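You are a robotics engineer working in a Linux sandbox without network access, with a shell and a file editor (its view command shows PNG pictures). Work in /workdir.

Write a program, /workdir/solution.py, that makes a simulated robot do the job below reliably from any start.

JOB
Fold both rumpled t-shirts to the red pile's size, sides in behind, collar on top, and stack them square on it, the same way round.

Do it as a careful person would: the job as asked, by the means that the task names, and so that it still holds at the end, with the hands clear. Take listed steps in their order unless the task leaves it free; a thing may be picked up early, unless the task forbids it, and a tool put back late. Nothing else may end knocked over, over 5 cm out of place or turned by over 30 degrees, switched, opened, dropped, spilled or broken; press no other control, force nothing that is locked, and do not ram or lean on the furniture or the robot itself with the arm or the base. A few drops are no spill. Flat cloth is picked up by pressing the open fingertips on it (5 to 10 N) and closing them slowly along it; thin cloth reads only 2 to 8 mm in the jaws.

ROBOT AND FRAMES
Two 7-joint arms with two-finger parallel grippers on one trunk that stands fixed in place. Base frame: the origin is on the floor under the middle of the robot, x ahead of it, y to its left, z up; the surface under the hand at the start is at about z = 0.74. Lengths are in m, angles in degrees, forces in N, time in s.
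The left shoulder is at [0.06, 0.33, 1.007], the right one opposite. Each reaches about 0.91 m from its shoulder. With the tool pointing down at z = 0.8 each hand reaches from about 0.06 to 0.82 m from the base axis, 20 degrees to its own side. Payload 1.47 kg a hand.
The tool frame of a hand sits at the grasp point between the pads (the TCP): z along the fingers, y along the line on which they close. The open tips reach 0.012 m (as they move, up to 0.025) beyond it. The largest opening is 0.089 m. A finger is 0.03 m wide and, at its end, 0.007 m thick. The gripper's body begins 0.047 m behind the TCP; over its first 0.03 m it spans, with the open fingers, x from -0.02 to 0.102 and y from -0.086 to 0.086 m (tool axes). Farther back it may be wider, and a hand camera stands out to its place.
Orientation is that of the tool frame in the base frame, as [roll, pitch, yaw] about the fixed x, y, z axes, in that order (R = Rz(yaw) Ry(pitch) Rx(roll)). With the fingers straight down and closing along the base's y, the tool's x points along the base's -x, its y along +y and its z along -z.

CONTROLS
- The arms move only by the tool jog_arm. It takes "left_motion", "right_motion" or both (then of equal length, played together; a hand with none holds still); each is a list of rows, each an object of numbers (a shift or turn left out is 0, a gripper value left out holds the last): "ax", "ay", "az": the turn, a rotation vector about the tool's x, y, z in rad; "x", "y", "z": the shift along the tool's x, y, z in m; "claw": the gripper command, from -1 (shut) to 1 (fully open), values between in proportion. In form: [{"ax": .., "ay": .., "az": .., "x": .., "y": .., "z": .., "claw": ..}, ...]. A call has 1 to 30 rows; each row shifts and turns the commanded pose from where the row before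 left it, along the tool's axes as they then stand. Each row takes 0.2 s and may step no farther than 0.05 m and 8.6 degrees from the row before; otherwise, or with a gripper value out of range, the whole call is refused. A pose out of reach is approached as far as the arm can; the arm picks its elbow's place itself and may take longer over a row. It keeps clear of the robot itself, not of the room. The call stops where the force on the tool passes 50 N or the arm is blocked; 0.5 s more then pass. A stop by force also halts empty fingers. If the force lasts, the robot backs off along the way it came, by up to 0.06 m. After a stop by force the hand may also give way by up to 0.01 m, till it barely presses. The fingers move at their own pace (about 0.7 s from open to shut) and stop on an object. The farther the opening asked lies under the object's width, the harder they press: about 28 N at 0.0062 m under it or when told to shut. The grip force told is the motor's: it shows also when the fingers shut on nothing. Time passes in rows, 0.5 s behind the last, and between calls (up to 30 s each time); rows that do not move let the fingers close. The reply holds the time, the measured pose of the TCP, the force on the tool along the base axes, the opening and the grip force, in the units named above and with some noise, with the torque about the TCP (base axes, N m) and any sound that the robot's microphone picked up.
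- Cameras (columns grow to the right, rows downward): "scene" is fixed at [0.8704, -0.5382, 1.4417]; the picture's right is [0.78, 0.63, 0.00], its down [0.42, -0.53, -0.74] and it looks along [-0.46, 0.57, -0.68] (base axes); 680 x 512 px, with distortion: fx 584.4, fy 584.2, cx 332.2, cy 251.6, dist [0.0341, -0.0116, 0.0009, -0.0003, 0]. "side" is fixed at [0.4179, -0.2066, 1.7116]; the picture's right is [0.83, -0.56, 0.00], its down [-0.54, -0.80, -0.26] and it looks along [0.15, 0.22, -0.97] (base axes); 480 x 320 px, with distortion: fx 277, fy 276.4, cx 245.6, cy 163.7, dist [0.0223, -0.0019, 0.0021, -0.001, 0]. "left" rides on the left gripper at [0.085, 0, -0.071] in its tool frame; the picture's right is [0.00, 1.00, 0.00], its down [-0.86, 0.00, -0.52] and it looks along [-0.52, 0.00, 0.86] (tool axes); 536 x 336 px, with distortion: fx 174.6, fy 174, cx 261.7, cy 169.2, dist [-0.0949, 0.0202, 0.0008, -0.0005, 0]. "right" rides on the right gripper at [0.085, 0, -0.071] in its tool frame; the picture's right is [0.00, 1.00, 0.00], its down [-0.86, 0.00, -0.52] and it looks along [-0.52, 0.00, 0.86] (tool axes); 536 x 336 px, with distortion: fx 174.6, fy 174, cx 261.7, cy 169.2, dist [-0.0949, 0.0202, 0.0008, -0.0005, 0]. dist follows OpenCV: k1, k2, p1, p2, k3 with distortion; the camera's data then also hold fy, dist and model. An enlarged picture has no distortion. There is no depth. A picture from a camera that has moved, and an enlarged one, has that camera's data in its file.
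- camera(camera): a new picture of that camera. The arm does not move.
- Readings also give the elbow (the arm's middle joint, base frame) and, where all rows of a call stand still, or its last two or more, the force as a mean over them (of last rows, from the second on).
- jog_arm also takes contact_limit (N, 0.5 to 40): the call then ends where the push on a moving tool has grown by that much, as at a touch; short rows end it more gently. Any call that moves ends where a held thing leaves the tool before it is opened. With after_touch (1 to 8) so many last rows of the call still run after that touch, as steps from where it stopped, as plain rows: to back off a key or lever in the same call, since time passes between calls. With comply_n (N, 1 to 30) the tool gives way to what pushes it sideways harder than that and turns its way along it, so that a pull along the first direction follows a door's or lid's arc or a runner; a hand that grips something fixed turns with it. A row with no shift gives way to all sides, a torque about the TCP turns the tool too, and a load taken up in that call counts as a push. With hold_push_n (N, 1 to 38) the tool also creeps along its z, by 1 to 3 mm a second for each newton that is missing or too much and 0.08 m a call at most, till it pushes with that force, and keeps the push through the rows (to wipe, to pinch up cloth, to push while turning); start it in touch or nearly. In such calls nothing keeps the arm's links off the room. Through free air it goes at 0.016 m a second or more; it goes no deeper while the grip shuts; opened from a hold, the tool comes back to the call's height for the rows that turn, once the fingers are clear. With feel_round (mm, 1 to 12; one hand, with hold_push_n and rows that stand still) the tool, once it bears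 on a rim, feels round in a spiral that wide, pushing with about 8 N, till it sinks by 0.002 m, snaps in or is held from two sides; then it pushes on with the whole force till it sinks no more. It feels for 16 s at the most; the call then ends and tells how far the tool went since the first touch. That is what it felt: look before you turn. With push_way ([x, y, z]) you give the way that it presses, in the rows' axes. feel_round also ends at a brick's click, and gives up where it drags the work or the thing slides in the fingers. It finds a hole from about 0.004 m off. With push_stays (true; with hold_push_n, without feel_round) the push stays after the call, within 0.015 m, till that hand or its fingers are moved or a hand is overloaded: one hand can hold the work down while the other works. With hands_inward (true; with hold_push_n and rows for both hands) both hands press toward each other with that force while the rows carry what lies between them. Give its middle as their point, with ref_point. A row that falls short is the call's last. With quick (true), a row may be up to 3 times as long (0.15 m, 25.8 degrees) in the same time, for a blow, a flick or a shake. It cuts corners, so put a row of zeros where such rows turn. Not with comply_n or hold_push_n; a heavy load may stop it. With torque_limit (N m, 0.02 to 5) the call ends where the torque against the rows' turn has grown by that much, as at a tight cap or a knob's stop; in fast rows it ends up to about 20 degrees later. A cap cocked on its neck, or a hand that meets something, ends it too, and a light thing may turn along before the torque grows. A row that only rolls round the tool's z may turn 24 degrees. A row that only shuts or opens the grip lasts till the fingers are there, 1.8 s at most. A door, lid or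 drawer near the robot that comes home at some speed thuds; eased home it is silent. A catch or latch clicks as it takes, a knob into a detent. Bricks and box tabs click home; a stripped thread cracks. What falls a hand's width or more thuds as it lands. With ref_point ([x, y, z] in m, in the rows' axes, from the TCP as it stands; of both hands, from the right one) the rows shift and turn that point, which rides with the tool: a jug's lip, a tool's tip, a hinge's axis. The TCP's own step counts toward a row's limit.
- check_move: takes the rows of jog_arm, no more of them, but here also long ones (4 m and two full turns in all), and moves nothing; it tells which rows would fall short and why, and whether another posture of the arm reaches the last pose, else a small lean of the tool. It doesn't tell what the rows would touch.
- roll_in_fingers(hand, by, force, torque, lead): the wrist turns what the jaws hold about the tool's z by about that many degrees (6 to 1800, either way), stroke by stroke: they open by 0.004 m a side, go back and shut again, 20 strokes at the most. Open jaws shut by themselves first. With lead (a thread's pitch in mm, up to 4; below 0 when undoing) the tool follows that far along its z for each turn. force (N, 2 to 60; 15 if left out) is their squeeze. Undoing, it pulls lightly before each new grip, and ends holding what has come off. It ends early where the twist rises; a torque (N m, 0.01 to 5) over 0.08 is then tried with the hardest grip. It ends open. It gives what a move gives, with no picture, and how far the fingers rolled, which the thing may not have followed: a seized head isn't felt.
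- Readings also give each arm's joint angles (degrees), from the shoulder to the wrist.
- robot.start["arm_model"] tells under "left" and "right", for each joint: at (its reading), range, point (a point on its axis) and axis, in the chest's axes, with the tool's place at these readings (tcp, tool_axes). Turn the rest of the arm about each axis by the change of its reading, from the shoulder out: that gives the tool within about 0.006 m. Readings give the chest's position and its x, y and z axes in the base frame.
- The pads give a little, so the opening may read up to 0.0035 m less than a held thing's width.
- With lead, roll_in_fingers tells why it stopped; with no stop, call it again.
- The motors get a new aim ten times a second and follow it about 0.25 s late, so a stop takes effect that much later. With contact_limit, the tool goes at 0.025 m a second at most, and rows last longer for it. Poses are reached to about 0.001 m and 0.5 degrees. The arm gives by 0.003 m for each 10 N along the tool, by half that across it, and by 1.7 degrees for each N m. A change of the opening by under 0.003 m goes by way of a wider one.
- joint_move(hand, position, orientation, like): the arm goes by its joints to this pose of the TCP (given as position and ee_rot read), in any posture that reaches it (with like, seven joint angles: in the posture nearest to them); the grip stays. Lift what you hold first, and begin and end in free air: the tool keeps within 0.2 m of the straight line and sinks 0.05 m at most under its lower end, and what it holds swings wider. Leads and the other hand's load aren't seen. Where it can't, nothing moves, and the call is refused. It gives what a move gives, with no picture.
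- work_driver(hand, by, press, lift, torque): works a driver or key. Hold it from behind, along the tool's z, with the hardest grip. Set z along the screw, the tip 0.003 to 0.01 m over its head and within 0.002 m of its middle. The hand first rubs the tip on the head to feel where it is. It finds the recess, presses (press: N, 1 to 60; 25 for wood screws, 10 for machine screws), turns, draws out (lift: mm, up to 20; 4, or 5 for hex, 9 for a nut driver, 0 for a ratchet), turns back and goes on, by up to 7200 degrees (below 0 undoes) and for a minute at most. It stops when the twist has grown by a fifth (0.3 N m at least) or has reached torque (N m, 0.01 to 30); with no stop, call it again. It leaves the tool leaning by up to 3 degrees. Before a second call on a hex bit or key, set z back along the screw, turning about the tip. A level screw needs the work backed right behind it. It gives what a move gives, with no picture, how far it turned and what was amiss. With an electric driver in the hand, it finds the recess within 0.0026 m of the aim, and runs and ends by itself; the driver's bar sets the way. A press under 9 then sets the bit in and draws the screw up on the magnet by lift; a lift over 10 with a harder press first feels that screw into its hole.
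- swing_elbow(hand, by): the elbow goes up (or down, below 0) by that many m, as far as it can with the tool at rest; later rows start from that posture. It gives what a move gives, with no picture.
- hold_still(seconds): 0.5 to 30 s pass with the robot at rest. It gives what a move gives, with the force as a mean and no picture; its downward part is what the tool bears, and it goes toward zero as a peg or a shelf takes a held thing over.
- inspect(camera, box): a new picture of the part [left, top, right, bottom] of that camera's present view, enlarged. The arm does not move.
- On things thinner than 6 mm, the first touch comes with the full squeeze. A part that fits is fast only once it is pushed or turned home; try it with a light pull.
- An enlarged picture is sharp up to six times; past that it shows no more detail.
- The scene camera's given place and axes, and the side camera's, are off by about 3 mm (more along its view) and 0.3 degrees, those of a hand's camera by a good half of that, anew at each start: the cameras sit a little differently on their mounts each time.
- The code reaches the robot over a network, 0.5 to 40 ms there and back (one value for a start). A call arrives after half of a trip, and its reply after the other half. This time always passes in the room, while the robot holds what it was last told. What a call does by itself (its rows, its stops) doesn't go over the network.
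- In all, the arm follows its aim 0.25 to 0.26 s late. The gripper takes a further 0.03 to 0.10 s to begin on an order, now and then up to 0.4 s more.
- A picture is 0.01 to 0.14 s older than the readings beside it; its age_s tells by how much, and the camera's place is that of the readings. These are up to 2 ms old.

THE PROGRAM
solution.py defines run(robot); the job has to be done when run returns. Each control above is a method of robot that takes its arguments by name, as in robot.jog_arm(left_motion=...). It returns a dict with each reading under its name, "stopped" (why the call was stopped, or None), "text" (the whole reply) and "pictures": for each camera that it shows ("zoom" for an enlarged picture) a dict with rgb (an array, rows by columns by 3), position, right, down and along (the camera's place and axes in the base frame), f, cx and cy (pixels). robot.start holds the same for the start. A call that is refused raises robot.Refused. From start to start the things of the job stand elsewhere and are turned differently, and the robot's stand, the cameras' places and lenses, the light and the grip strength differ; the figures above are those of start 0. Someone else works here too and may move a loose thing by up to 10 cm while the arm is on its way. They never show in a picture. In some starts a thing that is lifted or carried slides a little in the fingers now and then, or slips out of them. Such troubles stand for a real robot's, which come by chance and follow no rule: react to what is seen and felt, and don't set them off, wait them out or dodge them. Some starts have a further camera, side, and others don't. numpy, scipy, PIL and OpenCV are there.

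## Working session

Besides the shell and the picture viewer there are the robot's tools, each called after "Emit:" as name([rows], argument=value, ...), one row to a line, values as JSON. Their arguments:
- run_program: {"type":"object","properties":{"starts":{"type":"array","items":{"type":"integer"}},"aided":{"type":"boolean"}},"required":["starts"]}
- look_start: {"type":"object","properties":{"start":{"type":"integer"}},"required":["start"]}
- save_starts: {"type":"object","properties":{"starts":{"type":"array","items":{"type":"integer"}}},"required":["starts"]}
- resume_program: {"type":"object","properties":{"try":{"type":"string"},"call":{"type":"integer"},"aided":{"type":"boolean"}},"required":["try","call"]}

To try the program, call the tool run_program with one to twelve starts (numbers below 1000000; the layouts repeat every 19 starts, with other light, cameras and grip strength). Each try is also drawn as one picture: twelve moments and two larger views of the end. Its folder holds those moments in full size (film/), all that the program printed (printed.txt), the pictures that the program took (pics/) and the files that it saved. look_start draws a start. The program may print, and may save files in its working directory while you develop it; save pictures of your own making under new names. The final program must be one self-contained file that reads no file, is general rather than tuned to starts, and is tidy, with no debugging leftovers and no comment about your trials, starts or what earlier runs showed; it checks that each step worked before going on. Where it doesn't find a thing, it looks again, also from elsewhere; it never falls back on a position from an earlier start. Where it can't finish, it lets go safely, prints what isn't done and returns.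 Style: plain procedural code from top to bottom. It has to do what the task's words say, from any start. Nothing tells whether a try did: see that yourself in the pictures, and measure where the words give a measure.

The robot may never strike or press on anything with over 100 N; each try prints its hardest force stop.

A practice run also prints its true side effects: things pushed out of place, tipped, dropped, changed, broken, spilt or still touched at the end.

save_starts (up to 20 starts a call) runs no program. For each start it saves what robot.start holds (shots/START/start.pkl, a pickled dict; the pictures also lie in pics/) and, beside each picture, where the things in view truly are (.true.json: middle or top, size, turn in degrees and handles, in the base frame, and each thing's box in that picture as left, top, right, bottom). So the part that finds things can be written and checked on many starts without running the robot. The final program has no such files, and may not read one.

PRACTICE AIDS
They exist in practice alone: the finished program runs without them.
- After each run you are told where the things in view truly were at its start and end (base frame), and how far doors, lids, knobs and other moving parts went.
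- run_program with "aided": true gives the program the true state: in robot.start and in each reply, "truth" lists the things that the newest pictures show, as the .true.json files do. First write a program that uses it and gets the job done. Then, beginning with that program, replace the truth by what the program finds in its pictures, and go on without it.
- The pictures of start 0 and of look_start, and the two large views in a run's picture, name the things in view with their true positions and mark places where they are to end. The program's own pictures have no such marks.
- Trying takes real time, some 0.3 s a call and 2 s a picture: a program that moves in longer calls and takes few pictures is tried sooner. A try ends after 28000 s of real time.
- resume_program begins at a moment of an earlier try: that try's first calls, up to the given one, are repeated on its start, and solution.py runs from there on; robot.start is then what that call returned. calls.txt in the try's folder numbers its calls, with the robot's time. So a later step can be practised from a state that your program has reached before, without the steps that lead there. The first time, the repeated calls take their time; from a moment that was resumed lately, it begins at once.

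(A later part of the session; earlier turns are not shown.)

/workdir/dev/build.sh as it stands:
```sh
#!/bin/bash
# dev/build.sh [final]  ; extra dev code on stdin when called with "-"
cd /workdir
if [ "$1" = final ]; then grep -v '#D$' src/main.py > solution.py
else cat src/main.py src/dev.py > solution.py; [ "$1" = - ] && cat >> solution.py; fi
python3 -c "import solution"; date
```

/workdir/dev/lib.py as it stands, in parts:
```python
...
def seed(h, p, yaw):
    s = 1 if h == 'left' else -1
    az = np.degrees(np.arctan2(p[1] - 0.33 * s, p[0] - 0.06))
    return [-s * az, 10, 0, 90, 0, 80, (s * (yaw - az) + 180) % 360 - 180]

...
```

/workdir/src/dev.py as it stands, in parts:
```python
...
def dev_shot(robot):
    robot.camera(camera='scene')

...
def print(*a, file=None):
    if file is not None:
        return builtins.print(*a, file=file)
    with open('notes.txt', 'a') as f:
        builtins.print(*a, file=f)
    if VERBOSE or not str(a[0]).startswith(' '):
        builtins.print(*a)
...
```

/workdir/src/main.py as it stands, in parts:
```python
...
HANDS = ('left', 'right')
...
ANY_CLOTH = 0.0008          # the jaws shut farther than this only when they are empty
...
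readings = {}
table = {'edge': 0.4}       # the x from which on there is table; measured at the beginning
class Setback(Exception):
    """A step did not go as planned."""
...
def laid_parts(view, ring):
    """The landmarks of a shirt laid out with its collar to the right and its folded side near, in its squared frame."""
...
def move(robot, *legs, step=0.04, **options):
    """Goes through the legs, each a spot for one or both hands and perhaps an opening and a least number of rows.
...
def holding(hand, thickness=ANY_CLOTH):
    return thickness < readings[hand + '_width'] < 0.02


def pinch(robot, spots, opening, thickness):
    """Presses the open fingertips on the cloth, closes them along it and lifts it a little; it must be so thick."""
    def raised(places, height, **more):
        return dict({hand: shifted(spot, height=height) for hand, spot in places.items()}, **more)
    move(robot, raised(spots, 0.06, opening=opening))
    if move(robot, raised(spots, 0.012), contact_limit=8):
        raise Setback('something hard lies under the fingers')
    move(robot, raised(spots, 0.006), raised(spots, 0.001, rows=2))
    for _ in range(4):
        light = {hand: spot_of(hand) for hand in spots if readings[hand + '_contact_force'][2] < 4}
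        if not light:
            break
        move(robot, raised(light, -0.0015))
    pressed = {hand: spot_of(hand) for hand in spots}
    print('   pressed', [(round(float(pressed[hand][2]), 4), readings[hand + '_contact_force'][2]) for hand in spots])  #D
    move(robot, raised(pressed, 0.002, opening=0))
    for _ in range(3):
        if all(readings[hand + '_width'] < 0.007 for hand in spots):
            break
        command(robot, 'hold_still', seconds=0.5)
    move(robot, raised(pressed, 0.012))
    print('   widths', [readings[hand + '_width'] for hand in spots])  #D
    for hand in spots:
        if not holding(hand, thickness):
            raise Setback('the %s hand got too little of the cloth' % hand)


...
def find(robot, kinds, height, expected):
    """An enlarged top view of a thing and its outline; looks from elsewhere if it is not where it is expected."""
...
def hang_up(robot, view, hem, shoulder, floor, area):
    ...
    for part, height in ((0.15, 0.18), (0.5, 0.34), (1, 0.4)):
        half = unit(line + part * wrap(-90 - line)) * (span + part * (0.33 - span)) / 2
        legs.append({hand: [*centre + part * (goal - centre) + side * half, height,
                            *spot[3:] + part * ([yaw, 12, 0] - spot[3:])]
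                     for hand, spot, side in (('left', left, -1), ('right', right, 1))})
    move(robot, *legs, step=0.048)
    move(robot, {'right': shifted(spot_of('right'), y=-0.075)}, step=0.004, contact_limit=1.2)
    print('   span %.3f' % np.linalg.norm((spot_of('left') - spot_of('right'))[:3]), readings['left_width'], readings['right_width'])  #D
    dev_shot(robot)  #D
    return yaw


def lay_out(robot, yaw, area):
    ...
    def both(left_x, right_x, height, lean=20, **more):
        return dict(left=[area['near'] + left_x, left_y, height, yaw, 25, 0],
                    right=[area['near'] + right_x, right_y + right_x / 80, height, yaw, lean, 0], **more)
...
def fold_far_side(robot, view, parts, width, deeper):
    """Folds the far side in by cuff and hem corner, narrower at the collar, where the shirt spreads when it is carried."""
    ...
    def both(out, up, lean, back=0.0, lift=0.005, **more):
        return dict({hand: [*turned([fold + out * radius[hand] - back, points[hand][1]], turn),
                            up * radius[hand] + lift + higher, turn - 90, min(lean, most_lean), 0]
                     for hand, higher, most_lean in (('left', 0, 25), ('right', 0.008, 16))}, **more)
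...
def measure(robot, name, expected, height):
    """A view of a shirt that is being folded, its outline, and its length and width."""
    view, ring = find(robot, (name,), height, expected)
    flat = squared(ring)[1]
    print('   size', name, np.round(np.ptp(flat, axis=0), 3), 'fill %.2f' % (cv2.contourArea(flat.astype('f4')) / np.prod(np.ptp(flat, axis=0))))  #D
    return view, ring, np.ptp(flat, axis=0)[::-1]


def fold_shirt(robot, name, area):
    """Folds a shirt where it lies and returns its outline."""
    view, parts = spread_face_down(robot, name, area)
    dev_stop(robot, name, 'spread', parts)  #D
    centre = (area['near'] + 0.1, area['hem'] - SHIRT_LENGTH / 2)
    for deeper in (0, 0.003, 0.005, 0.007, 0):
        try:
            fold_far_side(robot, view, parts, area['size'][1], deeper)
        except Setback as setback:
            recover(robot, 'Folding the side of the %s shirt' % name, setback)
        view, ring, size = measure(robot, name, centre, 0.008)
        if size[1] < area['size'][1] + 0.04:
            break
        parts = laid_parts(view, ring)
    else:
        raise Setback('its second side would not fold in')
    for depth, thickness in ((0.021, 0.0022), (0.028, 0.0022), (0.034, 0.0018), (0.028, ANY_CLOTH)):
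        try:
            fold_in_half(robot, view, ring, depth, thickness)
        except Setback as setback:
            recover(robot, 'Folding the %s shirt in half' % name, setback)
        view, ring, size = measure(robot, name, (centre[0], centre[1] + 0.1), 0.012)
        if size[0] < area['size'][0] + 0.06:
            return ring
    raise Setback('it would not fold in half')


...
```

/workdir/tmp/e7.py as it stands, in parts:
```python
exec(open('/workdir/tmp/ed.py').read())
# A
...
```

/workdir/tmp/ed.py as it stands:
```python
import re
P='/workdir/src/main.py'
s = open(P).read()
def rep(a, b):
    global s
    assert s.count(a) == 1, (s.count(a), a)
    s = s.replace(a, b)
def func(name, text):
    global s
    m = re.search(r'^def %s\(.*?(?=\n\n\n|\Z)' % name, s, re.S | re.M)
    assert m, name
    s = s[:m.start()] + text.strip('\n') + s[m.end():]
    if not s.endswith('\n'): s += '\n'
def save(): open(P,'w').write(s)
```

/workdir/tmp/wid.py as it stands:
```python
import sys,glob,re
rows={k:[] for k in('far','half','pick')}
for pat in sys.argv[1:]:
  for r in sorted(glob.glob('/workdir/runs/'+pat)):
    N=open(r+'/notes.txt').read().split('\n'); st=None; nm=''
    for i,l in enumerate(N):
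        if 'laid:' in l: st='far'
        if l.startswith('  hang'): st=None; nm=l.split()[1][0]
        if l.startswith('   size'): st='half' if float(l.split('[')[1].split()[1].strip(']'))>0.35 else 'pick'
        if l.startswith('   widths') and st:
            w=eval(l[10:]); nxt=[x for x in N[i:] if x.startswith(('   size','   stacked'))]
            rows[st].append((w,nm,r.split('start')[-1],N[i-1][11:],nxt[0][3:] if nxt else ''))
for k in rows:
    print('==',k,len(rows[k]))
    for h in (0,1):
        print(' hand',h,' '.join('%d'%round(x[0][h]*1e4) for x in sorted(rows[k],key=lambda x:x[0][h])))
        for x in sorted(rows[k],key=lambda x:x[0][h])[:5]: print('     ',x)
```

View /workdir/tmp/a.png

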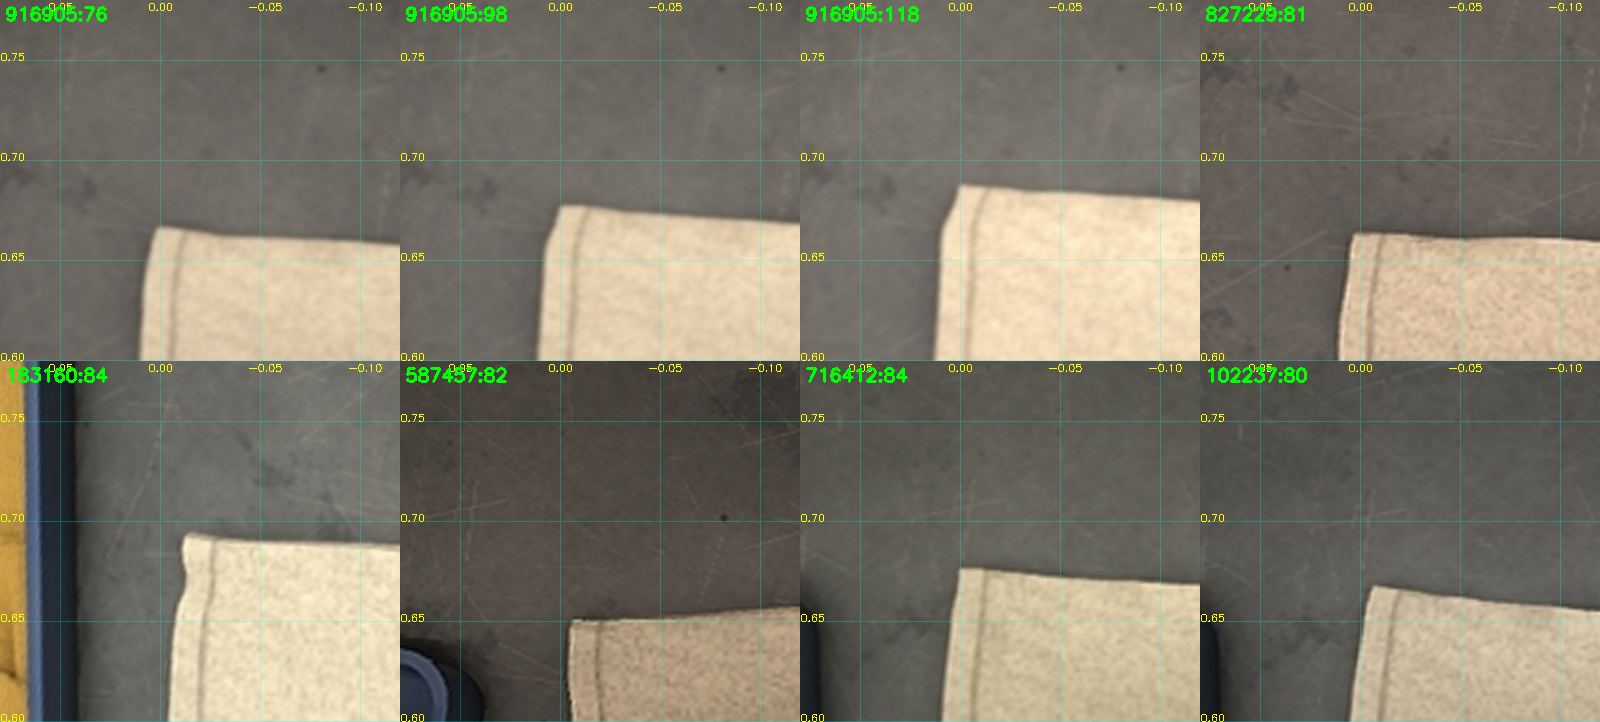

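```bash
cd /workdir; sed -n 70,80p runs/035_start916905/calls.txt; grep area runs/035_start916905/notes.txt runs/035_start102237/notes.txt; sed -n 76,84p runs/035_start102237/calls.txt; cat > dev/e_far.py <<'EOF'

VERBOSE = True
def run(robot):
    readings.update(robot.start)
    table['edge'] = 0.3
    view, ring = find(robot, ('cream',), 0.006, (0.56, -0.2))
    parts = laid_parts(view, ring)
    try:
        fold_far_side(robot, view, parts, 0.179, 0.003)
    except Setback as s:
        print(s)
        return
    measure(robot, 'cream', (0.5, -0.2), 0.008)
EOF
dev/build.sh - < dev/e_far.py
```

```text
70 107.3 s jog_arm
71 108.5 s jog_arm
72 110.0 s jog_arm
73 110.8 s jog_arm
74 112.0 s jog_arm
75 113.7 s jog_arm
76 114.9 s jog_arm
77 117.0 s joint_move
78 119.2 s joint_move
79 119.2 s camera
80 119.3 s inspect
runs/035_start916905/notes.txt:   area: edge 0.241 hem 0.030 between -0.027 0.100
runs/035_start916905/notes.txt:   area: edge 0.241 hem 0.030 between -0.018 0.100
runs/035_start102237/notes.txt:   area: edge 0.192 hem 0.030 between -0.076 0.061
runs/035_start102237/notes.txt:   area: edge 0.192 hem 0.030 between -0.075 0.061
76 111.5 s jog_arm
77 112.3 s jog_arm
78 113.1 s jog_arm
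79 114.3 s jog_arm
80 116.6 s jog_arm
81 118.5 s jog_arm
82 120.5 s joint_move
83 122.7 s joint_move
84 122.7 s camera
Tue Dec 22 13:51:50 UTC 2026
```

Emit:
resume_program(try="035_start916905", call=78)

```text
start 916905: the program ran to its end; ended at 142 s after 18 calls; force stops 0; side effects: none; picture: runs/036_start916905/film.png
truly, at the start (base frame, m): yellow t-shirt middle [0.517, 0.254, 0.753]; cream t-shirt middle [0.512, -0.255, 0.751]; sample basket middle [0.532, 0.274, 0.765], turned -86.0 degrees
truly, at the end (base frame, m): yellow t-shirt middle [0.517, 0.254, 0.753]; cream t-shirt middle [0.509, -0.204, 0.748]; sample basket middle [0.532, 0.274, 0.765], turned -86.0 degrees
   neckline 0.43
   far side: slants 0.008 -0.001 cuff 0.070 True
   laid: turn -1.5 length 0.450 width 0.256 near 0.418 hem 0.046 tips [[0.034, 0.0], [0.138, 0.0]] cuff [0.326 0.116] up False neat True
   drift right [ 0.726 -0.298] [0.003 0.   ] match 0.98
   pressed [(0.0015, 5.0), (0.0014, 5.8)]
   widths [0.0033, 0.0024]
   size cream [0.168 0.448] fill 0.90
```

```bash
cd /workdir; sed -i 's/0.179, 0.003)/0.179, 0.0)/' dev/e_far.py; dev/build.sh - < dev/e_far.py
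```

```text
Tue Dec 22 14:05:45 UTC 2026
```

Emit:
resume_program(try="035_start916905", call=78)

```text
start 916905: the program ran to its end; ended at 145 s after 19 calls; force stops 0; side effects: none; picture: runs/037_start916905/film.png
truly, at the start (base frame, m): yellow t-shirt middle [0.517, 0.254, 0.753]; cream t-shirt middle [0.512, -0.255, 0.751]; sample basket middle [0.532, 0.274, 0.765], turned -86.0 degrees
truly, at the end (base frame, m): yellow t-shirt middle [0.517, 0.254, 0.753]; cream t-shirt middle [0.507, -0.206, 0.748]; sample basket middle [0.532, 0.274, 0.765], turned -86.0 degrees
   neckline 0.48
   far side: slants 0.008 -0.001 cuff 0.069 True
   laid: turn -1.4 length 0.450 width 0.256 near 0.418 hem 0.045 tips [[0.034, 0.0], [0.136, 0.0]] cuff [0.325 0.115] up False neat True
   drift right [ 0.729 -0.298] [0.003 0.   ] match 0.99
   pressed [(0.002, 5.1), (0.002, 4.6)]
   widths [0.0017, 0.0022]
   size cream [0.175 0.448] fill 0.88
```

```bash
cd /workdir; grep -h "   span" runs/03[345]_*/notes.txt | awk '{print $3; print $4}' | sort -n | head -20 | tr '\n' ' '; echo; grep -h "   span" runs/03[345]_*/notes.txt | awk '{print $2}' | sort -n | tr '\n' ' '; echo; python3 -c "
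print(sorted(s%19 for s in (716412, 102237, 605866, 327665, 47753, 2460, 183160, 827229, 732179, 587457, 947899, 916905)))
print(sorted(s%19 for s in (777531, 319961, 925549, 448327, 861635, 923196, 813796, 661895, 38012, 581701, 312016, 810007)))"; grep -c "  hang" runs/035_*/notes.txt; grep -h "^[A-Z]" runs/03[345]_*/notes.txt | sort | uniq -c
```

```text
0.0026 0.0026 0.0027 0.0027 0.0027 0.0027 0.0027 0.0028 0.003 0.003 0.0031 0.0031 0.0031 0.0032 0.0032 0.0032 0.0033 0.0033 0.0033 0.0033 
0.346 0.346 0.346 0.347 0.347 0.348 0.349 0.350 0.352 0.352 0.353 0.353 0.354 0.354 0.354 0.356 0.356 0.357 0.358 0.359 0.359 0.359 0.366 0.367 0.371 0.373 0.376 0.379 0.380 0.380 0.381 0.382 0.383 0.384 0.385 0.387 0.389 0.390 0.391 0.391 0.392 0.392 0.393 0.394 0.394 0.395 0.396 0.396 0.396 0.397 0.397 0.397 0.397 0.398 0.399 0.399 0.399 0.399 0.399 0.400 0.400 0.400 0.400 0.401 0.401 0.401 0.401 0.401 0.401 0.401 0.401 0.402 0.402 0.402 0.402 0.402 0.403 0.403 0.403 0.403 0.403 0.404 0.404 0.404 0.404 0.404 0.404 0.404 0.405 0.405 0.405 0.406 
[0, 3, 6, 7, 8, 9, 10, 13, 14, 15, 17, 17]
[1, 2, 3, 4, 5, 7, 11, 12, 13, 16, 17, 18]
runs/035_start102237/notes.txt:3
runs/035_start183160/notes.txt:3
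runs/035_start2460/notes.txt:3
runs/035_start327665/notes.txt:3
runs/035_start47753/notes.txt:3
runs/035_start587457/notes.txt:3
runs/035_start605866/notes.txt:3
runs/035_start716412/notes.txt:3
runs/035_start732179/notes.txt:4
runs/035_start827229/notes.txt:3
runs/035_start916905/notes.txt:3
runs/035_start947899/notes.txt:3
      3 Folding the side of the cream shirt: the left hand missed the cloth.
      1 Not done: folding and stacking the cream and the yellow shirt (it would not lie flat).
      2 Not done: putting the pile back in its place (the pile would not slide into place).
     14 Sliding the pile: the pile has moved.
      1 Spreading the cream shirt: the left hand has no way to [ 0.28 -0.42].
```

```bash
cd /workdir; cat > tmp/e8.py <<'EOF'
exec(open('/workdir/tmp/ed.py').read())
rep("for deeper in (0, 0.003, 0.005, 0.007, 0):", "for deeper in (0.0015, 0.003, 0.005, 0.003, 0):")
rep("""def pinch(robot, spots, opening, thickness):""", """def check_hold(hands=HANDS, thickness=ANY_CLOTH):
    for hand in hands:
        if not holding(hand, thickness):
            raise Setback('the %s hand holds too little of the cloth' % hand)


def pinch(robot, spots, opening, thickness):""")
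rep("""    for hand in spots:
        if not holding(hand, thickness):
            raise Setback('the %s hand got too little of the cloth' % hand)
""", """    check_hold(spots, thickness)
""")
rep("""    dev_shot(robot)  #D
    return yaw
""", """    dev_shot(robot)  #D
    check_hold()
    return yaw
""")
rep("""    dev_shot(robot)  #D
    move(robot, both(fold + away * length * 0.97""", """    dev_shot(robot)  #D
    print('   carried', readings['left_width'], readings['right_width'])  #D
    check_hold()
    move(robot, both(fold + away * length * 0.97""")
save()
EOF
python3 tmp/e8.py; dev/build.sh; cp src/main.py src/main_v7.py; python3 -c "
import random
random.seed(7)
print([19*random.randrange(100,50000)+l for l in (1,2,4,5,7,8,11,12,16,18,0,13)])"
```

```text
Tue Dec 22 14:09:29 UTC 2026
[405119, 189736, 493529, 812426, 62023, 92101, 669172, 119104, 457251, 727585, 74119, 633758]
```

Emit:
run_program(starts=[405119,189736,493529,812426,62023,92101,669172,119104,457251,727585,74119,633758])

```text
start 405119: the program ran to its end; ended at 381 s after 259 calls; force stops 0; side effects: none; picture: runs/038_start405119/film.png
truly, at the start (base frame, m): yellow t-shirt middle [0.452, 0.355, 0.753]; cream t-shirt middle [0.474, -0.202, 0.751]; sample basket middle [0.467, 0.375, 0.765], turned -87.0 degrees
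truly, at the end (base frame, m): yellow t-shirt middle [0.464, -0.526, 0.814]; cream t-shirt middle [0.465, -0.533, 0.792]; folded red t-shirt middle [0.467, -0.524, 0.771], turned -90.0 degrees; sample basket middle [0.467, 0.375, 0.765], turned -87.0 degrees; folded red t-shirt middle [0.468, -0.529, 0.75], turned -91.0 degrees

start 189736: the program ran to its end; ended at 399 s after 264 calls; force stops 0; side effects: none; picture: runs/038_start189736/film.png
truly, at the start (base frame, m): yellow t-shirt middle [0.46, 0.326, 0.753]; cream t-shirt middle [0.408, -0.21, 0.751]; sample basket middle [0.48, 0.341, 0.765], turned -101.0 degrees
truly, at the end (base frame, m): yellow t-shirt middle [0.417, -0.52, 0.814]; cream t-shirt middle [0.409, -0.527, 0.793]; sample basket middle [0.48, 0.341, 0.765], turned -101.0 degrees; folded red t-shirt middle [0.421, -0.524, 0.771], turned -89.0 degrees; folded red t-shirt middle [0.423, -0.526, 0.75], turned -90.0 degrees

start 493529: the program ran to its end; ended at 407 s after 257 calls; force stops 0; side effects: none; picture: runs/038_start493529/film.png
truly, at the start (base frame, m): yellow t-shirt middle [0.532, 0.259, 0.753]; cream t-shirt middle [0.557, -0.258, 0.751]; sample basket middle [0.547, 0.279, 0.765], turned -85.0 degrees
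truly, at the end (base frame, m): yellow t-shirt middle [0.517, -0.576, 0.813]; cream t-shirt middle [0.512, -0.577, 0.791]; sample basket middle [0.547, 0.279, 0.765], turned -85.0 degrees; folded red t-shirt middle [0.516, -0.575, 0.771], turned -90.0 degrees; folded red t-shirt middle [0.517, -0.579, 0.75], turned -91.0 degrees

start 812426: the program ran to its end; ended at 377 s after 248 calls; force stops 0; side effects: none; picture: runs/038_start812426/film.png
truly, at the start (base frame, m): yellow t-shirt middle [0.553, 0.234, 0.753]; cream t-shirt middle [0.564, -0.277, 0.751]; sample basket middle [0.57, 0.252, 0.765], turned -94.0 degrees
truly, at the end (base frame, m): yellow t-shirt middle [0.514, -0.572, 0.814]; cream t-shirt middle [0.519, -0.581, 0.792]; sample basket middle [0.57, 0.252, 0.765], turned -94.0 degrees; folded red t-shirt middle [0.513, -0.575, 0.771], turned -89.0 degrees; folded red t-shirt middle [0.514, -0.579, 0.75], turned -91.0 degrees

start 62023: the program ran to its end; ended at 381 s after 250 calls; force stops 0; side effects: none; picture: runs/038_start62023/film.png
truly, at the start (base frame, m): yellow t-shirt middle [0.518, 0.258, 0.753]; cream t-shirt middle [0.603, -0.29, 0.751]; sample basket middle [0.533, 0.278, 0.765], turned -87.0 degrees
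truly, at the end (base frame, m): yellow t-shirt middle [0.523, -0.569, 0.814]; cream t-shirt middle [0.515, -0.571, 0.792]; sample basket middle [0.533, 0.278, 0.765], turned -87.0 degrees; folded red t-shirt middle [0.516, -0.574, 0.771], turned -90.0 degrees; folded red t-shirt middle [0.518, -0.577, 0.75], turned -92.0 degrees

start 92101: the program ran to its end; ended at 434 s after 294 calls; force stops 0; side effects: none; picture: runs/038_start92101/film.png
truly, at the start (base frame, m): yellow t-shirt middle [0.449, 0.251, 0.753]; cream t-shirt middle [0.441, -0.249, 0.751]; sample basket middle [0.462, 0.273, 0.765], turned -80.0 degrees
truly, at the end (base frame, m): yellow t-shirt middle [0.416, -0.572, 0.814]; cream t-shirt middle [0.419, -0.575, 0.792]; sample basket middle [0.462, 0.273, 0.765], turned -80.0 degrees; folded red t-shirt middle [0.42, -0.576, 0.771], turned -88.0 degrees; folded red t-shirt middle [0.424, -0.578, 0.75], turned -91.0 degrees

start 669172: the program ran to its end; ended at 398 s after 259 calls; force stops 0; side effects: none; picture: runs/038_start669172/film.png
truly, at the start (base frame, m): yellow t-shirt middle [0.605, 0.277, 0.753]; cream t-shirt middle [0.629, -0.263, 0.751]; sample basket middle [0.62, 0.298, 0.765], turned -86.0 degrees
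truly, at the end (base frame, m): yellow t-shirt middle [0.612, -0.575, 0.814]; cream t-shirt middle [0.605, -0.578, 0.792]; sample basket middle [0.62, 0.298, 0.765], turned -86.0 degrees; folded red t-shirt middle [0.613, -0.578, 0.771], turned -91.0 degrees; folded red t-shirt middle [0.614, -0.581, 0.75], turned -93.0 degrees

start 119104: the program ran to its end; ended at 411 s after 277 calls; force stops 0; side effects: none; picture: runs/038_start119104/film.png
truly, at the start (base frame, m): yellow t-shirt middle [0.601, 0.312, 0.753]; cream t-shirt middle [0.563, -0.223, 0.751]; sample basket middle [0.614, 0.334, 0.765], turned -80.0 degrees
truly, at the end (base frame, m): yellow t-shirt middle [0.56, -0.514, 0.814]; cream t-shirt middle [0.562, -0.524, 0.792]; folded red t-shirt middle [0.561, -0.524, 0.771], turned -91.0 degrees; folded red t-shirt middle [0.564, -0.528, 0.75], turned -93.0 degrees; sample basket middle [0.614, 0.334, 0.765], turned -80.0 degrees

start 457251: the program ran to its end; ended at 416 s after 272 calls; force stops 0; side effects: none; picture: runs/038_start457251/film.png
truly, at the start (base frame, m): yellow t-shirt middle [0.452, 0.341, 0.753]; cream t-shirt middle [0.461, -0.229, 0.751]; sample basket middle [0.465, 0.363, 0.765], turned -81.0 degrees
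truly, at the end (base frame, m): yellow t-shirt middle [0.42, -0.525, 0.814]; cream t-shirt middle [0.416, -0.527, 0.792]; folded red t-shirt middle [0.423, -0.527, 0.771], turned -90.0 degrees; sample basket middle [0.465, 0.363, 0.765], turned -81.0 degrees; folded red t-shirt middle [0.425, -0.53, 0.75], turned -91.0 degrees

start 727585: the program ran to its end; ended at 404 s after 271 calls; force stops 0; side effects: none; picture: runs/038_start727585/film.png
truly, at the start (base frame, m): yellow t-shirt middle [0.446, 0.179, 0.753]; cream t-shirt middle [0.484, -0.289, 0.751]; sample basket middle [0.456, 0.203, 0.765], turned -72.0 degrees
truly, at the end (base frame, m): yellow t-shirt middle [0.412, -0.577, 0.814]; cream t-shirt middle [0.417, -0.574, 0.792]; sample basket middle [0.456, 0.203, 0.765], turned -72.0 degrees; folded red t-shirt middle [0.415, -0.578, 0.771], turned -88.0 degrees; folded red t-shirt middle [0.418, -0.579, 0.75], turned -90.0 degrees

start 74119: the program ran to its end; ended at 400 s after 269 calls; force stops 0; side effects: none; picture: runs/038_start74119/film.png
truly, at the start (base frame, m): yellow t-shirt middle [0.612, 0.185, 0.753]; cream t-shirt middle [0.611, -0.268, 0.751]; sample basket middle [0.628, 0.205, 0.765], turned -89.0 degrees
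truly, at the end (base frame, m): yellow t-shirt middle [0.61, -0.571, 0.815]; cream t-shirt middle [0.61, -0.576, 0.792]; sample basket middle [0.628, 0.205, 0.765], turned -89.0 degrees; folded red t-shirt middle [0.612, -0.572, 0.771], turned -90.0 degrees; folded red t-shirt middle [0.613, -0.576, 0.75], turned -93.0 degrees

start 633758: the program ran to its end; ended at 392 s after 255 calls; force stops 0; side effects: none; picture: runs/038_start633758/film.png
truly, at the start (base frame, m): yellow t-shirt middle [0.521, 0.192, 0.753]; cream t-shirt middle [0.536, -0.313, 0.751]; sample basket middle [0.535, 0.212, 0.765], turned -84.0 degrees
truly, at the end (base frame, m): yellow t-shirt middle [0.503, -0.621, 0.816]; cream t-shirt middle [0.51, -0.623, 0.793]; sample basket middle [0.535, 0.212, 0.765], turned -84.0 degrees; folded red t-shirt middle [0.513, -0.621, 0.771], turned -90.0 degrees; folded red t-shirt middle [0.514, -0.625, 0.75], turned -92.0 degrees
```

```bash
cd /workdir; ls runs | tail -13; grep "^[A-Z]" runs/038_*/notes.txt; grep -H "stacked\|carried" runs/038_*/notes.txt | cut -c10-; cat tmp/ba.py; python3 tmp/ba.py cream '038_start[1-4]*'
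```

```text
037_start916905
038_start119104
038_start189736
038_start405119
038_start457251
038_start493529
038_start62023
038_start633758
038_start669172
038_start727585
038_start74119
038_start812426
038_start92101
start119104/notes.txt:   carried 0.0064 0.0066
start119104/notes.txt:   stacked cream [-0.103 -0.106] [0.115 0.101] middle [0.008 0.002]
start119104/notes.txt:   carried 0.0059 0.0071
start119104/notes.txt:   stacked yellow [-0.111 -0.083] [0.109 0.105] middle [-0.002  0.01 ]
start189736/notes.txt:   carried 0.0058 0.0065
start189736/notes.txt:   stacked cream [-0.112 -0.088] [0.109 0.098] middle [-0.003  0.003]
start189736/notes.txt:   carried 0.0061 0.0062
start189736/notes.txt:   stacked yellow [-0.104 -0.098] [0.111 0.106] middle [0.006 0.006]
start405119/notes.txt:   carried 0.0052 0.006
start405119/notes.txt:   stacked cream [-0.106 -0.112] [0.117 0.094] middle [ 0.004 -0.003]
start405119/notes.txt:   carried 0.0064 0.0062
start405119/notes.txt:   stacked yellow [-0.105 -0.099] [0.11  0.091] middle [0.003 0.001]
start457251/notes.txt:   carried 0.0064 0.0062
start457251/notes.txt:   stacked cream [-0.103 -0.095] [0.11 0.1 ] middle [0.003 0.003]
start457251/notes.txt:   carried 0.0066 0.0075
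start457251/notes.txt:   stacked yellow [-0.101 -0.09 ] [0.122 0.095] middle [0.007 0.006]
start493529/notes.txt:   carried 0.0052 0.0069
start493529/notes.txt:   stacked cream [-0.111 -0.095] [0.113 0.102] middle [0.001 0.002]
start493529/notes.txt:   carried 0.0062 0.0071
start493529/notes.txt:   stacked yellow [-0.102 -0.091] [0.117 0.093] middle [0.007 0.003]
start62023/notes.txt:   carried 0.0059 0.0066
start62023/notes.txt:   stacked cream [-0.103 -0.092] [0.116 0.102] middle [0.005 0.009]
start62023/notes.txt:   carried 0.0061 0.0067
start62023/notes.txt:   stacked yellow [-0.095 -0.093] [0.122 0.109] middle [0.012 0.009]
start633758/notes.txt:   carried 0.0053 0.0068
start633758/notes.txt:   stacked cream [-0.108 -0.098] [0.109 0.098] middle [ 0.003 -0.   ]
start633758/notes.txt:   carried 0.0063 0.0063
start633758/notes.txt:   stacked yellow [-0.117 -0.102] [0.105 0.092] middle [-0.006 -0.001]
start669172/notes.txt:   carried 0.0064 0.0064
start669172/notes.txt:   stacked cream [-0.106 -0.096] [0.108 0.095] middle [0.002 0.001]
start669172/notes.txt:   carried 0.0056 0.0059
start669172/notes.txt:   stacked yellow [-0.103 -0.089] [0.119 0.096] middle [0.006 0.004]
start727585/notes.txt:   carried 0.0052 0.006
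start727585/notes.txt:   stacked cream [-0.102 -0.098] [0.119 0.118] middle [0.008 0.01 ]
start727585/notes.txt:   carried 0.0058 0.006
start727585/notes.txt:   stacked yellow [-0.106 -0.09 ] [0.112 0.11 ] middle [0.003 0.008]
start74119/notes.txt:   carried 0.0057 0.0064
start74119/notes.txt:   stacked cream [-0.104 -0.101] [0.117 0.096] middle [0.005 0.002]
start74119/notes.txt:   carried 0.0051 0.0073
start74119/notes.txt:   stacked yellow [-0.107 -0.093] [0.115 0.098] middle [0.003 0.005]
start812426/notes.txt:   carried 0.0054 0.0054
start812426/notes.txt:   stacked cream [-0.102 -0.107] [0.118 0.094] middle [ 0.009 -0.001]
start812426/notes.txt:   carried 0.0063 0.0064
start812426/notes.txt:   stacked yellow [-0.104 -0.086] [0.118 0.101] middle [0.005 0.007]
start92101/notes.txt:   carried 0.0056 0.0073
start92101/notes.txt:   stacked cream [-0.102 -0.107] [0.119 0.107] middle [0.007 0.001]
start92101/notes.txt:   carried 0.0061 0.0065
start92101/notes.txt:   stacked yellow [-0.104 -0.094] [0.114 0.099] middle [0.005 0.004]
import sys,glob; sys.path.insert(0,'/workdir/tmp'); sys.path.insert(0,'/workdir')
from geo import *
import solution as S
# ba.py name RUN... : strip, folded on table, on pile
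name=sys.argv[1]; A=[];B=[];C=[]
for r in sys.argv[2:]:
    r=glob.glob('/workdir/runs/'+r)[0]; got={}
    for f in sorted(glob.glob(r+'/pics/*zoom.png')):
        p=load(f); v=S.top_view(p,0.012); ring=S.outline(v,(name,),(0.5,-0.2))
        if ring is None: continue
        sz=np.ptp(ring,axis=0); c=S.middle(ring)
        if sz[0]<0.22 and sz[1]>0.4: got['strip']=(p,c)
        elif sz.max()<0.29 and 'strip' in got and c[1]>-0.2 and sz[0]<0.215: got['table']=(p,c)
        elif 'table' in got and sz.max()<0.31 and 'pile' not in got:
            z=0.062 if name=='cream' else 0.082
            got['pile']=(p,S.middle(S.outline(S.top_view(p,z),(name,),(0.5,-0.3))),z)
    def T(p,c,z): return top(p,c[0]-.14,c[0]+.14,c[1]-.14,c[1]+.14,0.74+z,0.0009,0.05)
    if 'strip' in got: p,c=got['strip']; A.append(T(p,c-[0,0.11],0.008))
    if 'table' in got: B.append(np.ascontiguousarray(np.rot90(T(*got['table'],0.016),-1)))
    if 'pile' in got: C.append(T(*got['pile']))
mont(A+B+C,len(B),'/workdir/tmp/a.png',1,['']*99)
```

```bash
cd /workdir; python3 tmp/ba.py cream 038_start{119104,189736,405119,457251,493529,62023}; cp tmp/a.png tmp/b1.png; python3 tmp/ba.py cream 038_start{633758,669172,727585,74119,812426,92101}; cp tmp/a.png tmp/b2.png; python3 tmp/ends.py 038 4
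```

```text
(no output)
```

View /workdir/tmp/b1.png

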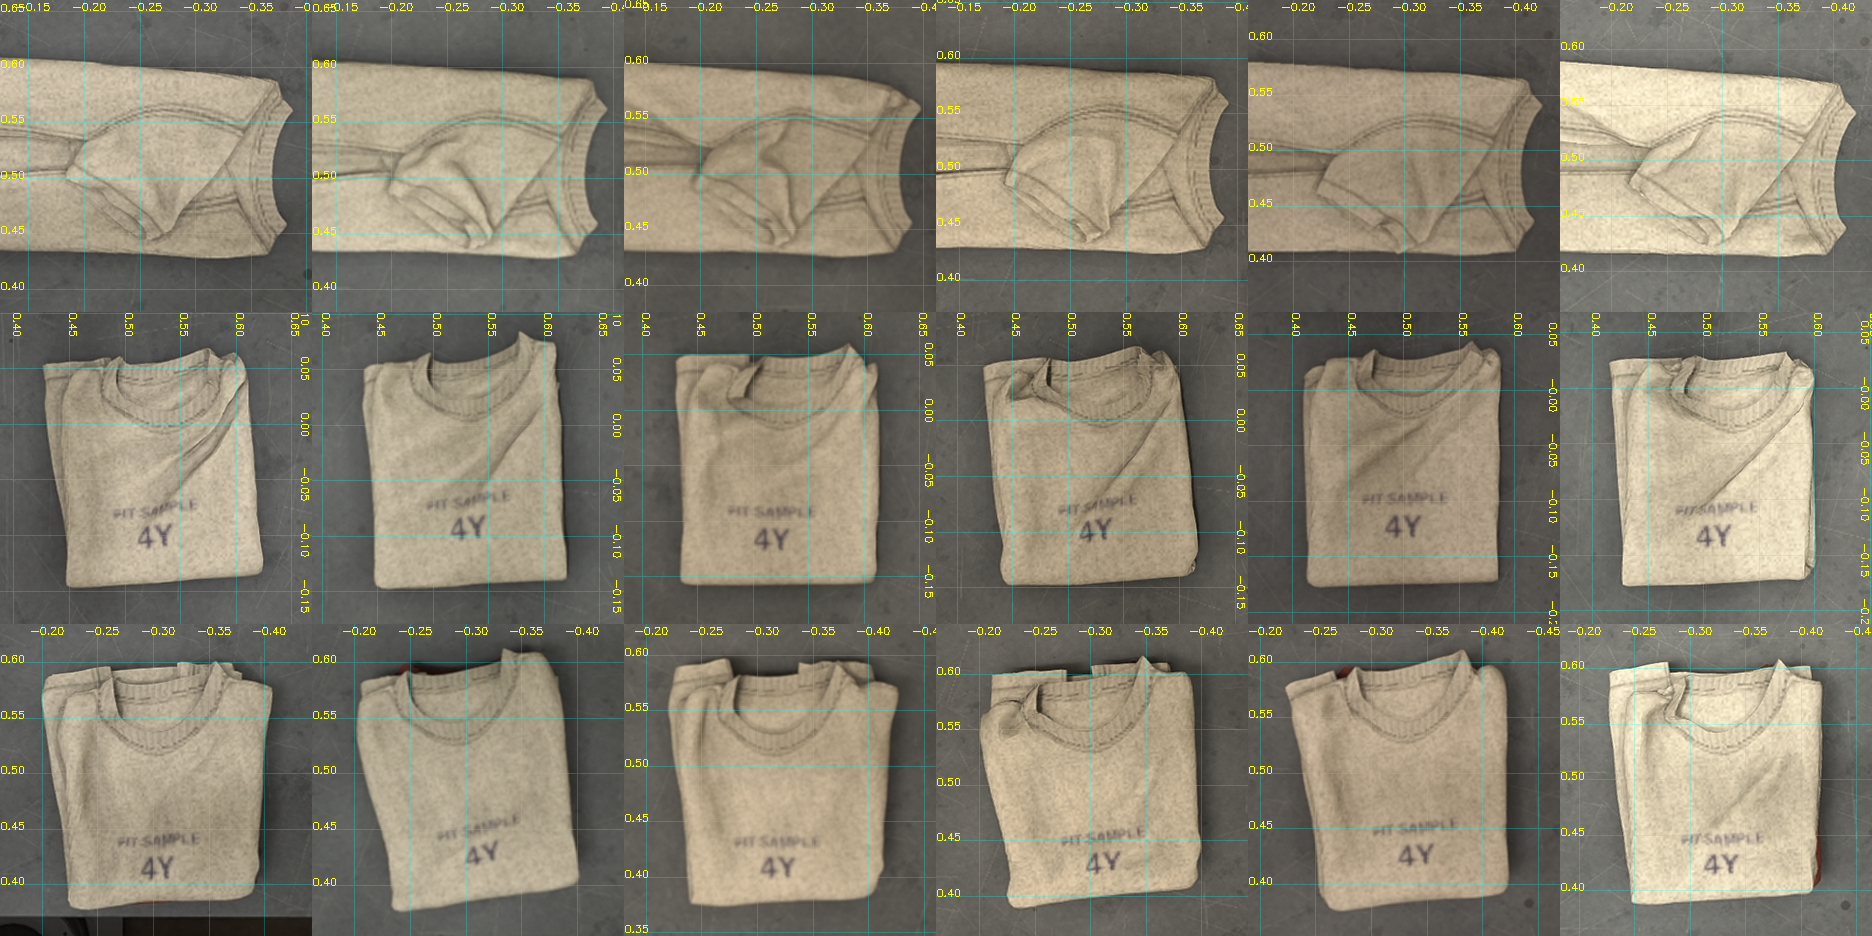

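View /workdir/tmp/b2.png

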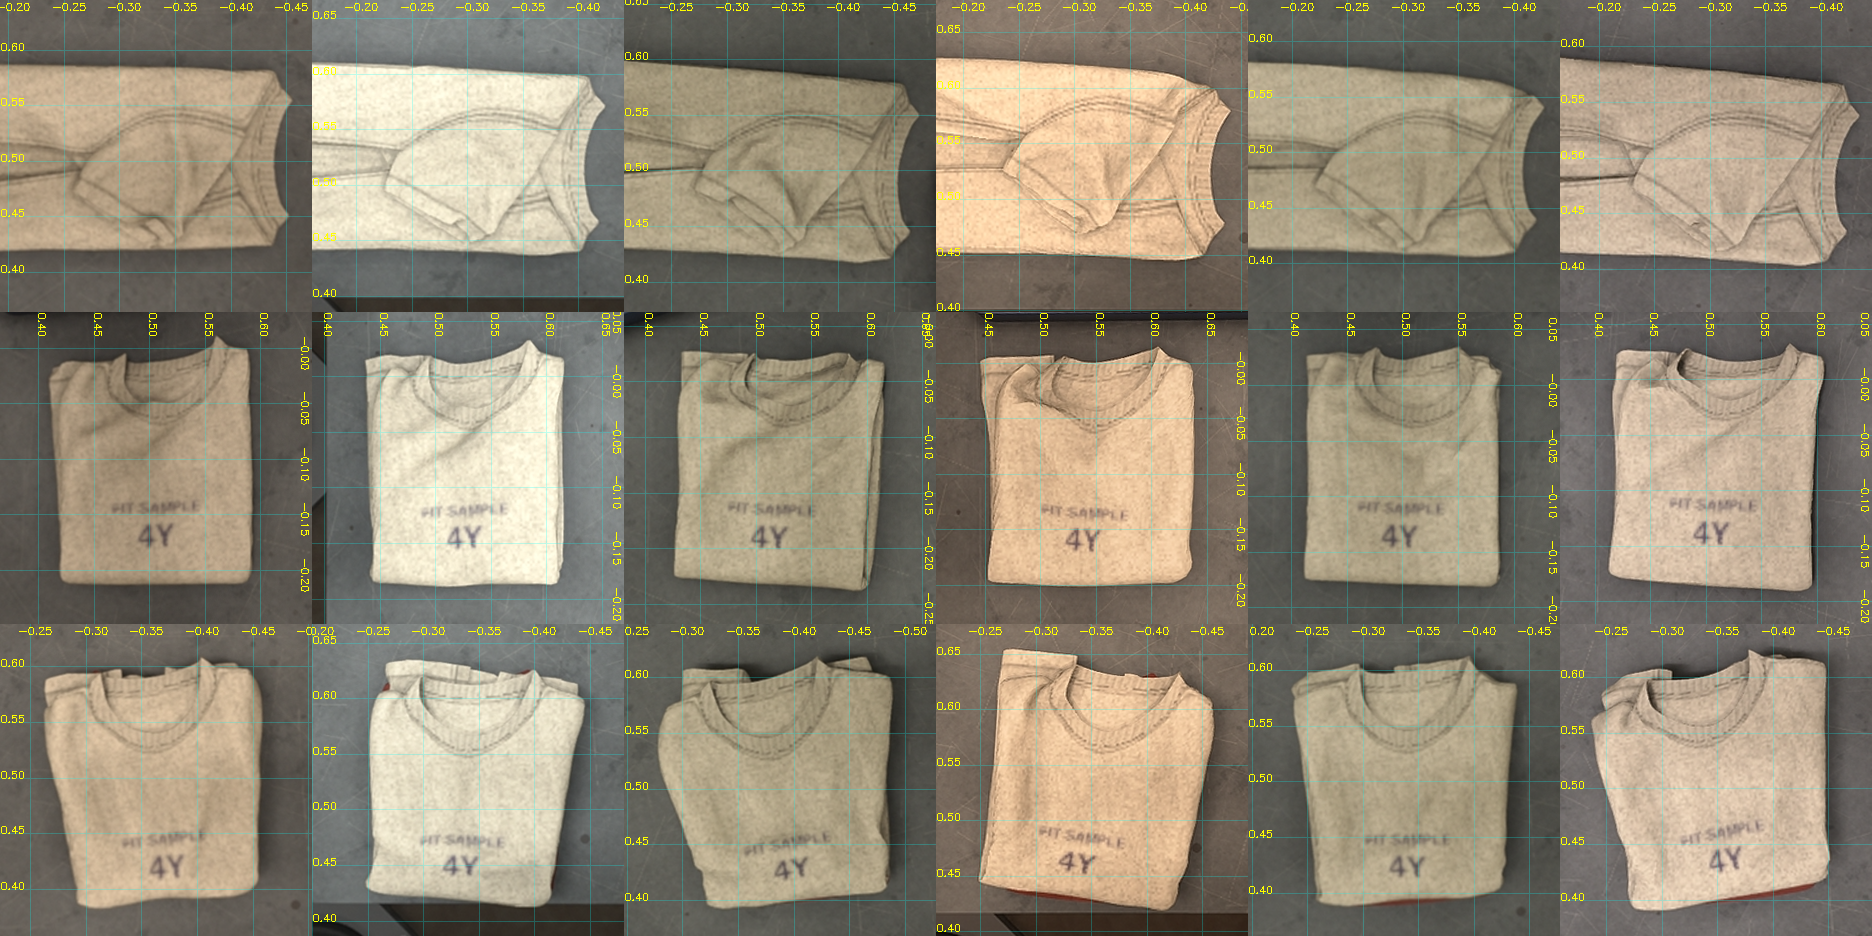

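View /workdir/tmp/a.png

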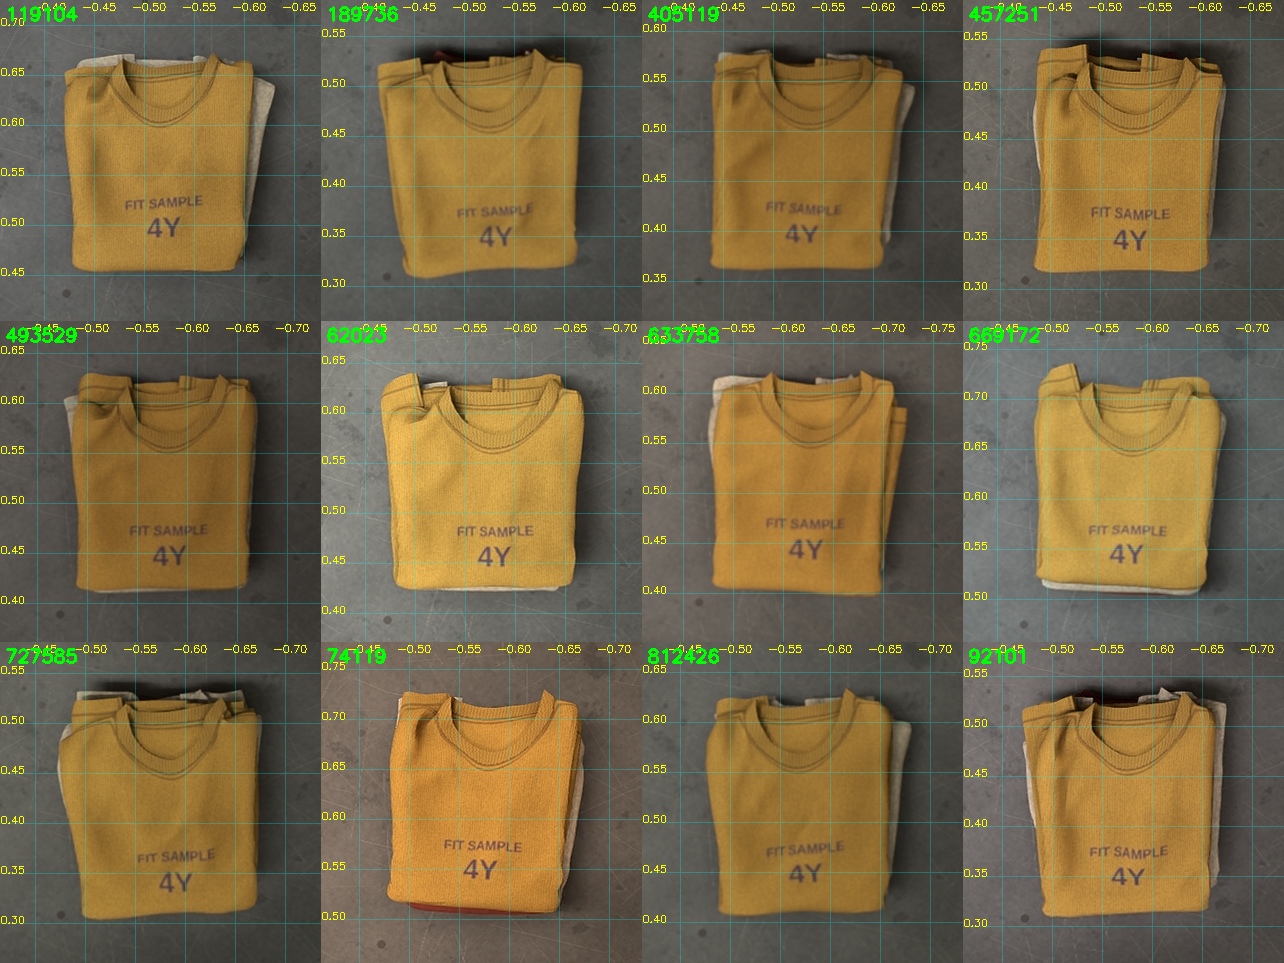

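```bash
cd /workdir; dev/build.sh final; python3 -m pyflakes solution.py 2>&1 | head; wc solution.py; awk 'length>130 {print FILENAME": "FNR": "length}' solution.py; grep -n "print(\|open(\|dev_" solution.py; grep -c "  hang" runs/038_*/notes.txt | tr '\n' ' '; python3 tmp/wid.py '038_*' | grep -v "^   "; grep -h "!" runs/038_*/notes.txt | cut -c1-150 | sort | uniq -c | sort -rn | head; grep -h "drift" runs/038_*/notes.txt | awk '{print $NF}' | sort -n | head -5 | tr '\n' ' '; grep -h neckline runs/038_*/notes.txt | awk '{print $2}' | sort -n | tr '\n' ' '
```

```text
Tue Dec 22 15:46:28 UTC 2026
python3.13: No module named pyflakes
  828  5566 42722 solution.py
solution.py: 617: 131
446:    print('%s: %s.' % (step, setback))
803:        print('Not done: the %s shirt does not lie square on the pile.' % name)
821:        print('Not done: folding and stacking the %s shirt (%s).' % (' and the '.join(to_do), setback))
828:        print('Not done: putting the pile back in its place (%s).' % setback)
runs/038_start119104/notes.txt:3 runs/038_start189736/notes.txt:3 runs/038_start405119/notes.txt:3 runs/038_start457251/notes.txt:3 runs/038_start493529/notes.txt:3 runs/038_start62023/notes.txt:3 runs/038_start633758/notes.txt:3 runs/038_start669172/notes.txt:3 runs/038_start727585/notes.txt:3 runs/038_start74119/notes.txt:3 runs/038_start812426/notes.txt:3 runs/038_start92101/notes.txt:4 == far 24
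 hand 0 16 22 22 22 23 23 23 24 24 24 24 24 25 25 25 25 25 25 26 26 26 27 27 29
 hand 1 20 21 22 22 22 22 23 23 23 23 24 24 24 25 25 25 25 25 25 25 26 26 26 27
== half 24
 hand 0 29 32 32 33 33 33 33 33 33 35 36 37 37 37 37 37 38 38 38 38 39 39 40 40
 hand 1 27 30 32 34 34 34 34 34 35 35 36 36 37 37 38 38 40 40 41 41 42 44 45 49
== pick 24
 hand 0 54 56 56 57 57 58 59 60 60 61 65 65 65 65 68 69 70 70 70 72 72 73 73 73
 hand 1 63 64 65 65 65 65 66 66 67 68 68 70 71 72 72 73 73 74 74 74 77 78 81 81
0.86 0.86 0.88 0.92 0.92 0.10 0.12 0.13 0.14 0.14 0.15 0.16 0.17 0.17 0.18 0.18 0.21 0.34 0.36 0.39 0.40 0.40 0.41 0.41 0.42 0.42 0.43 0.46 0.48 2.10 2.24 2.46 2.47 2.61 2.68 2.70 2.76 2.77 2.91 2.95 2.97 3.04 
```

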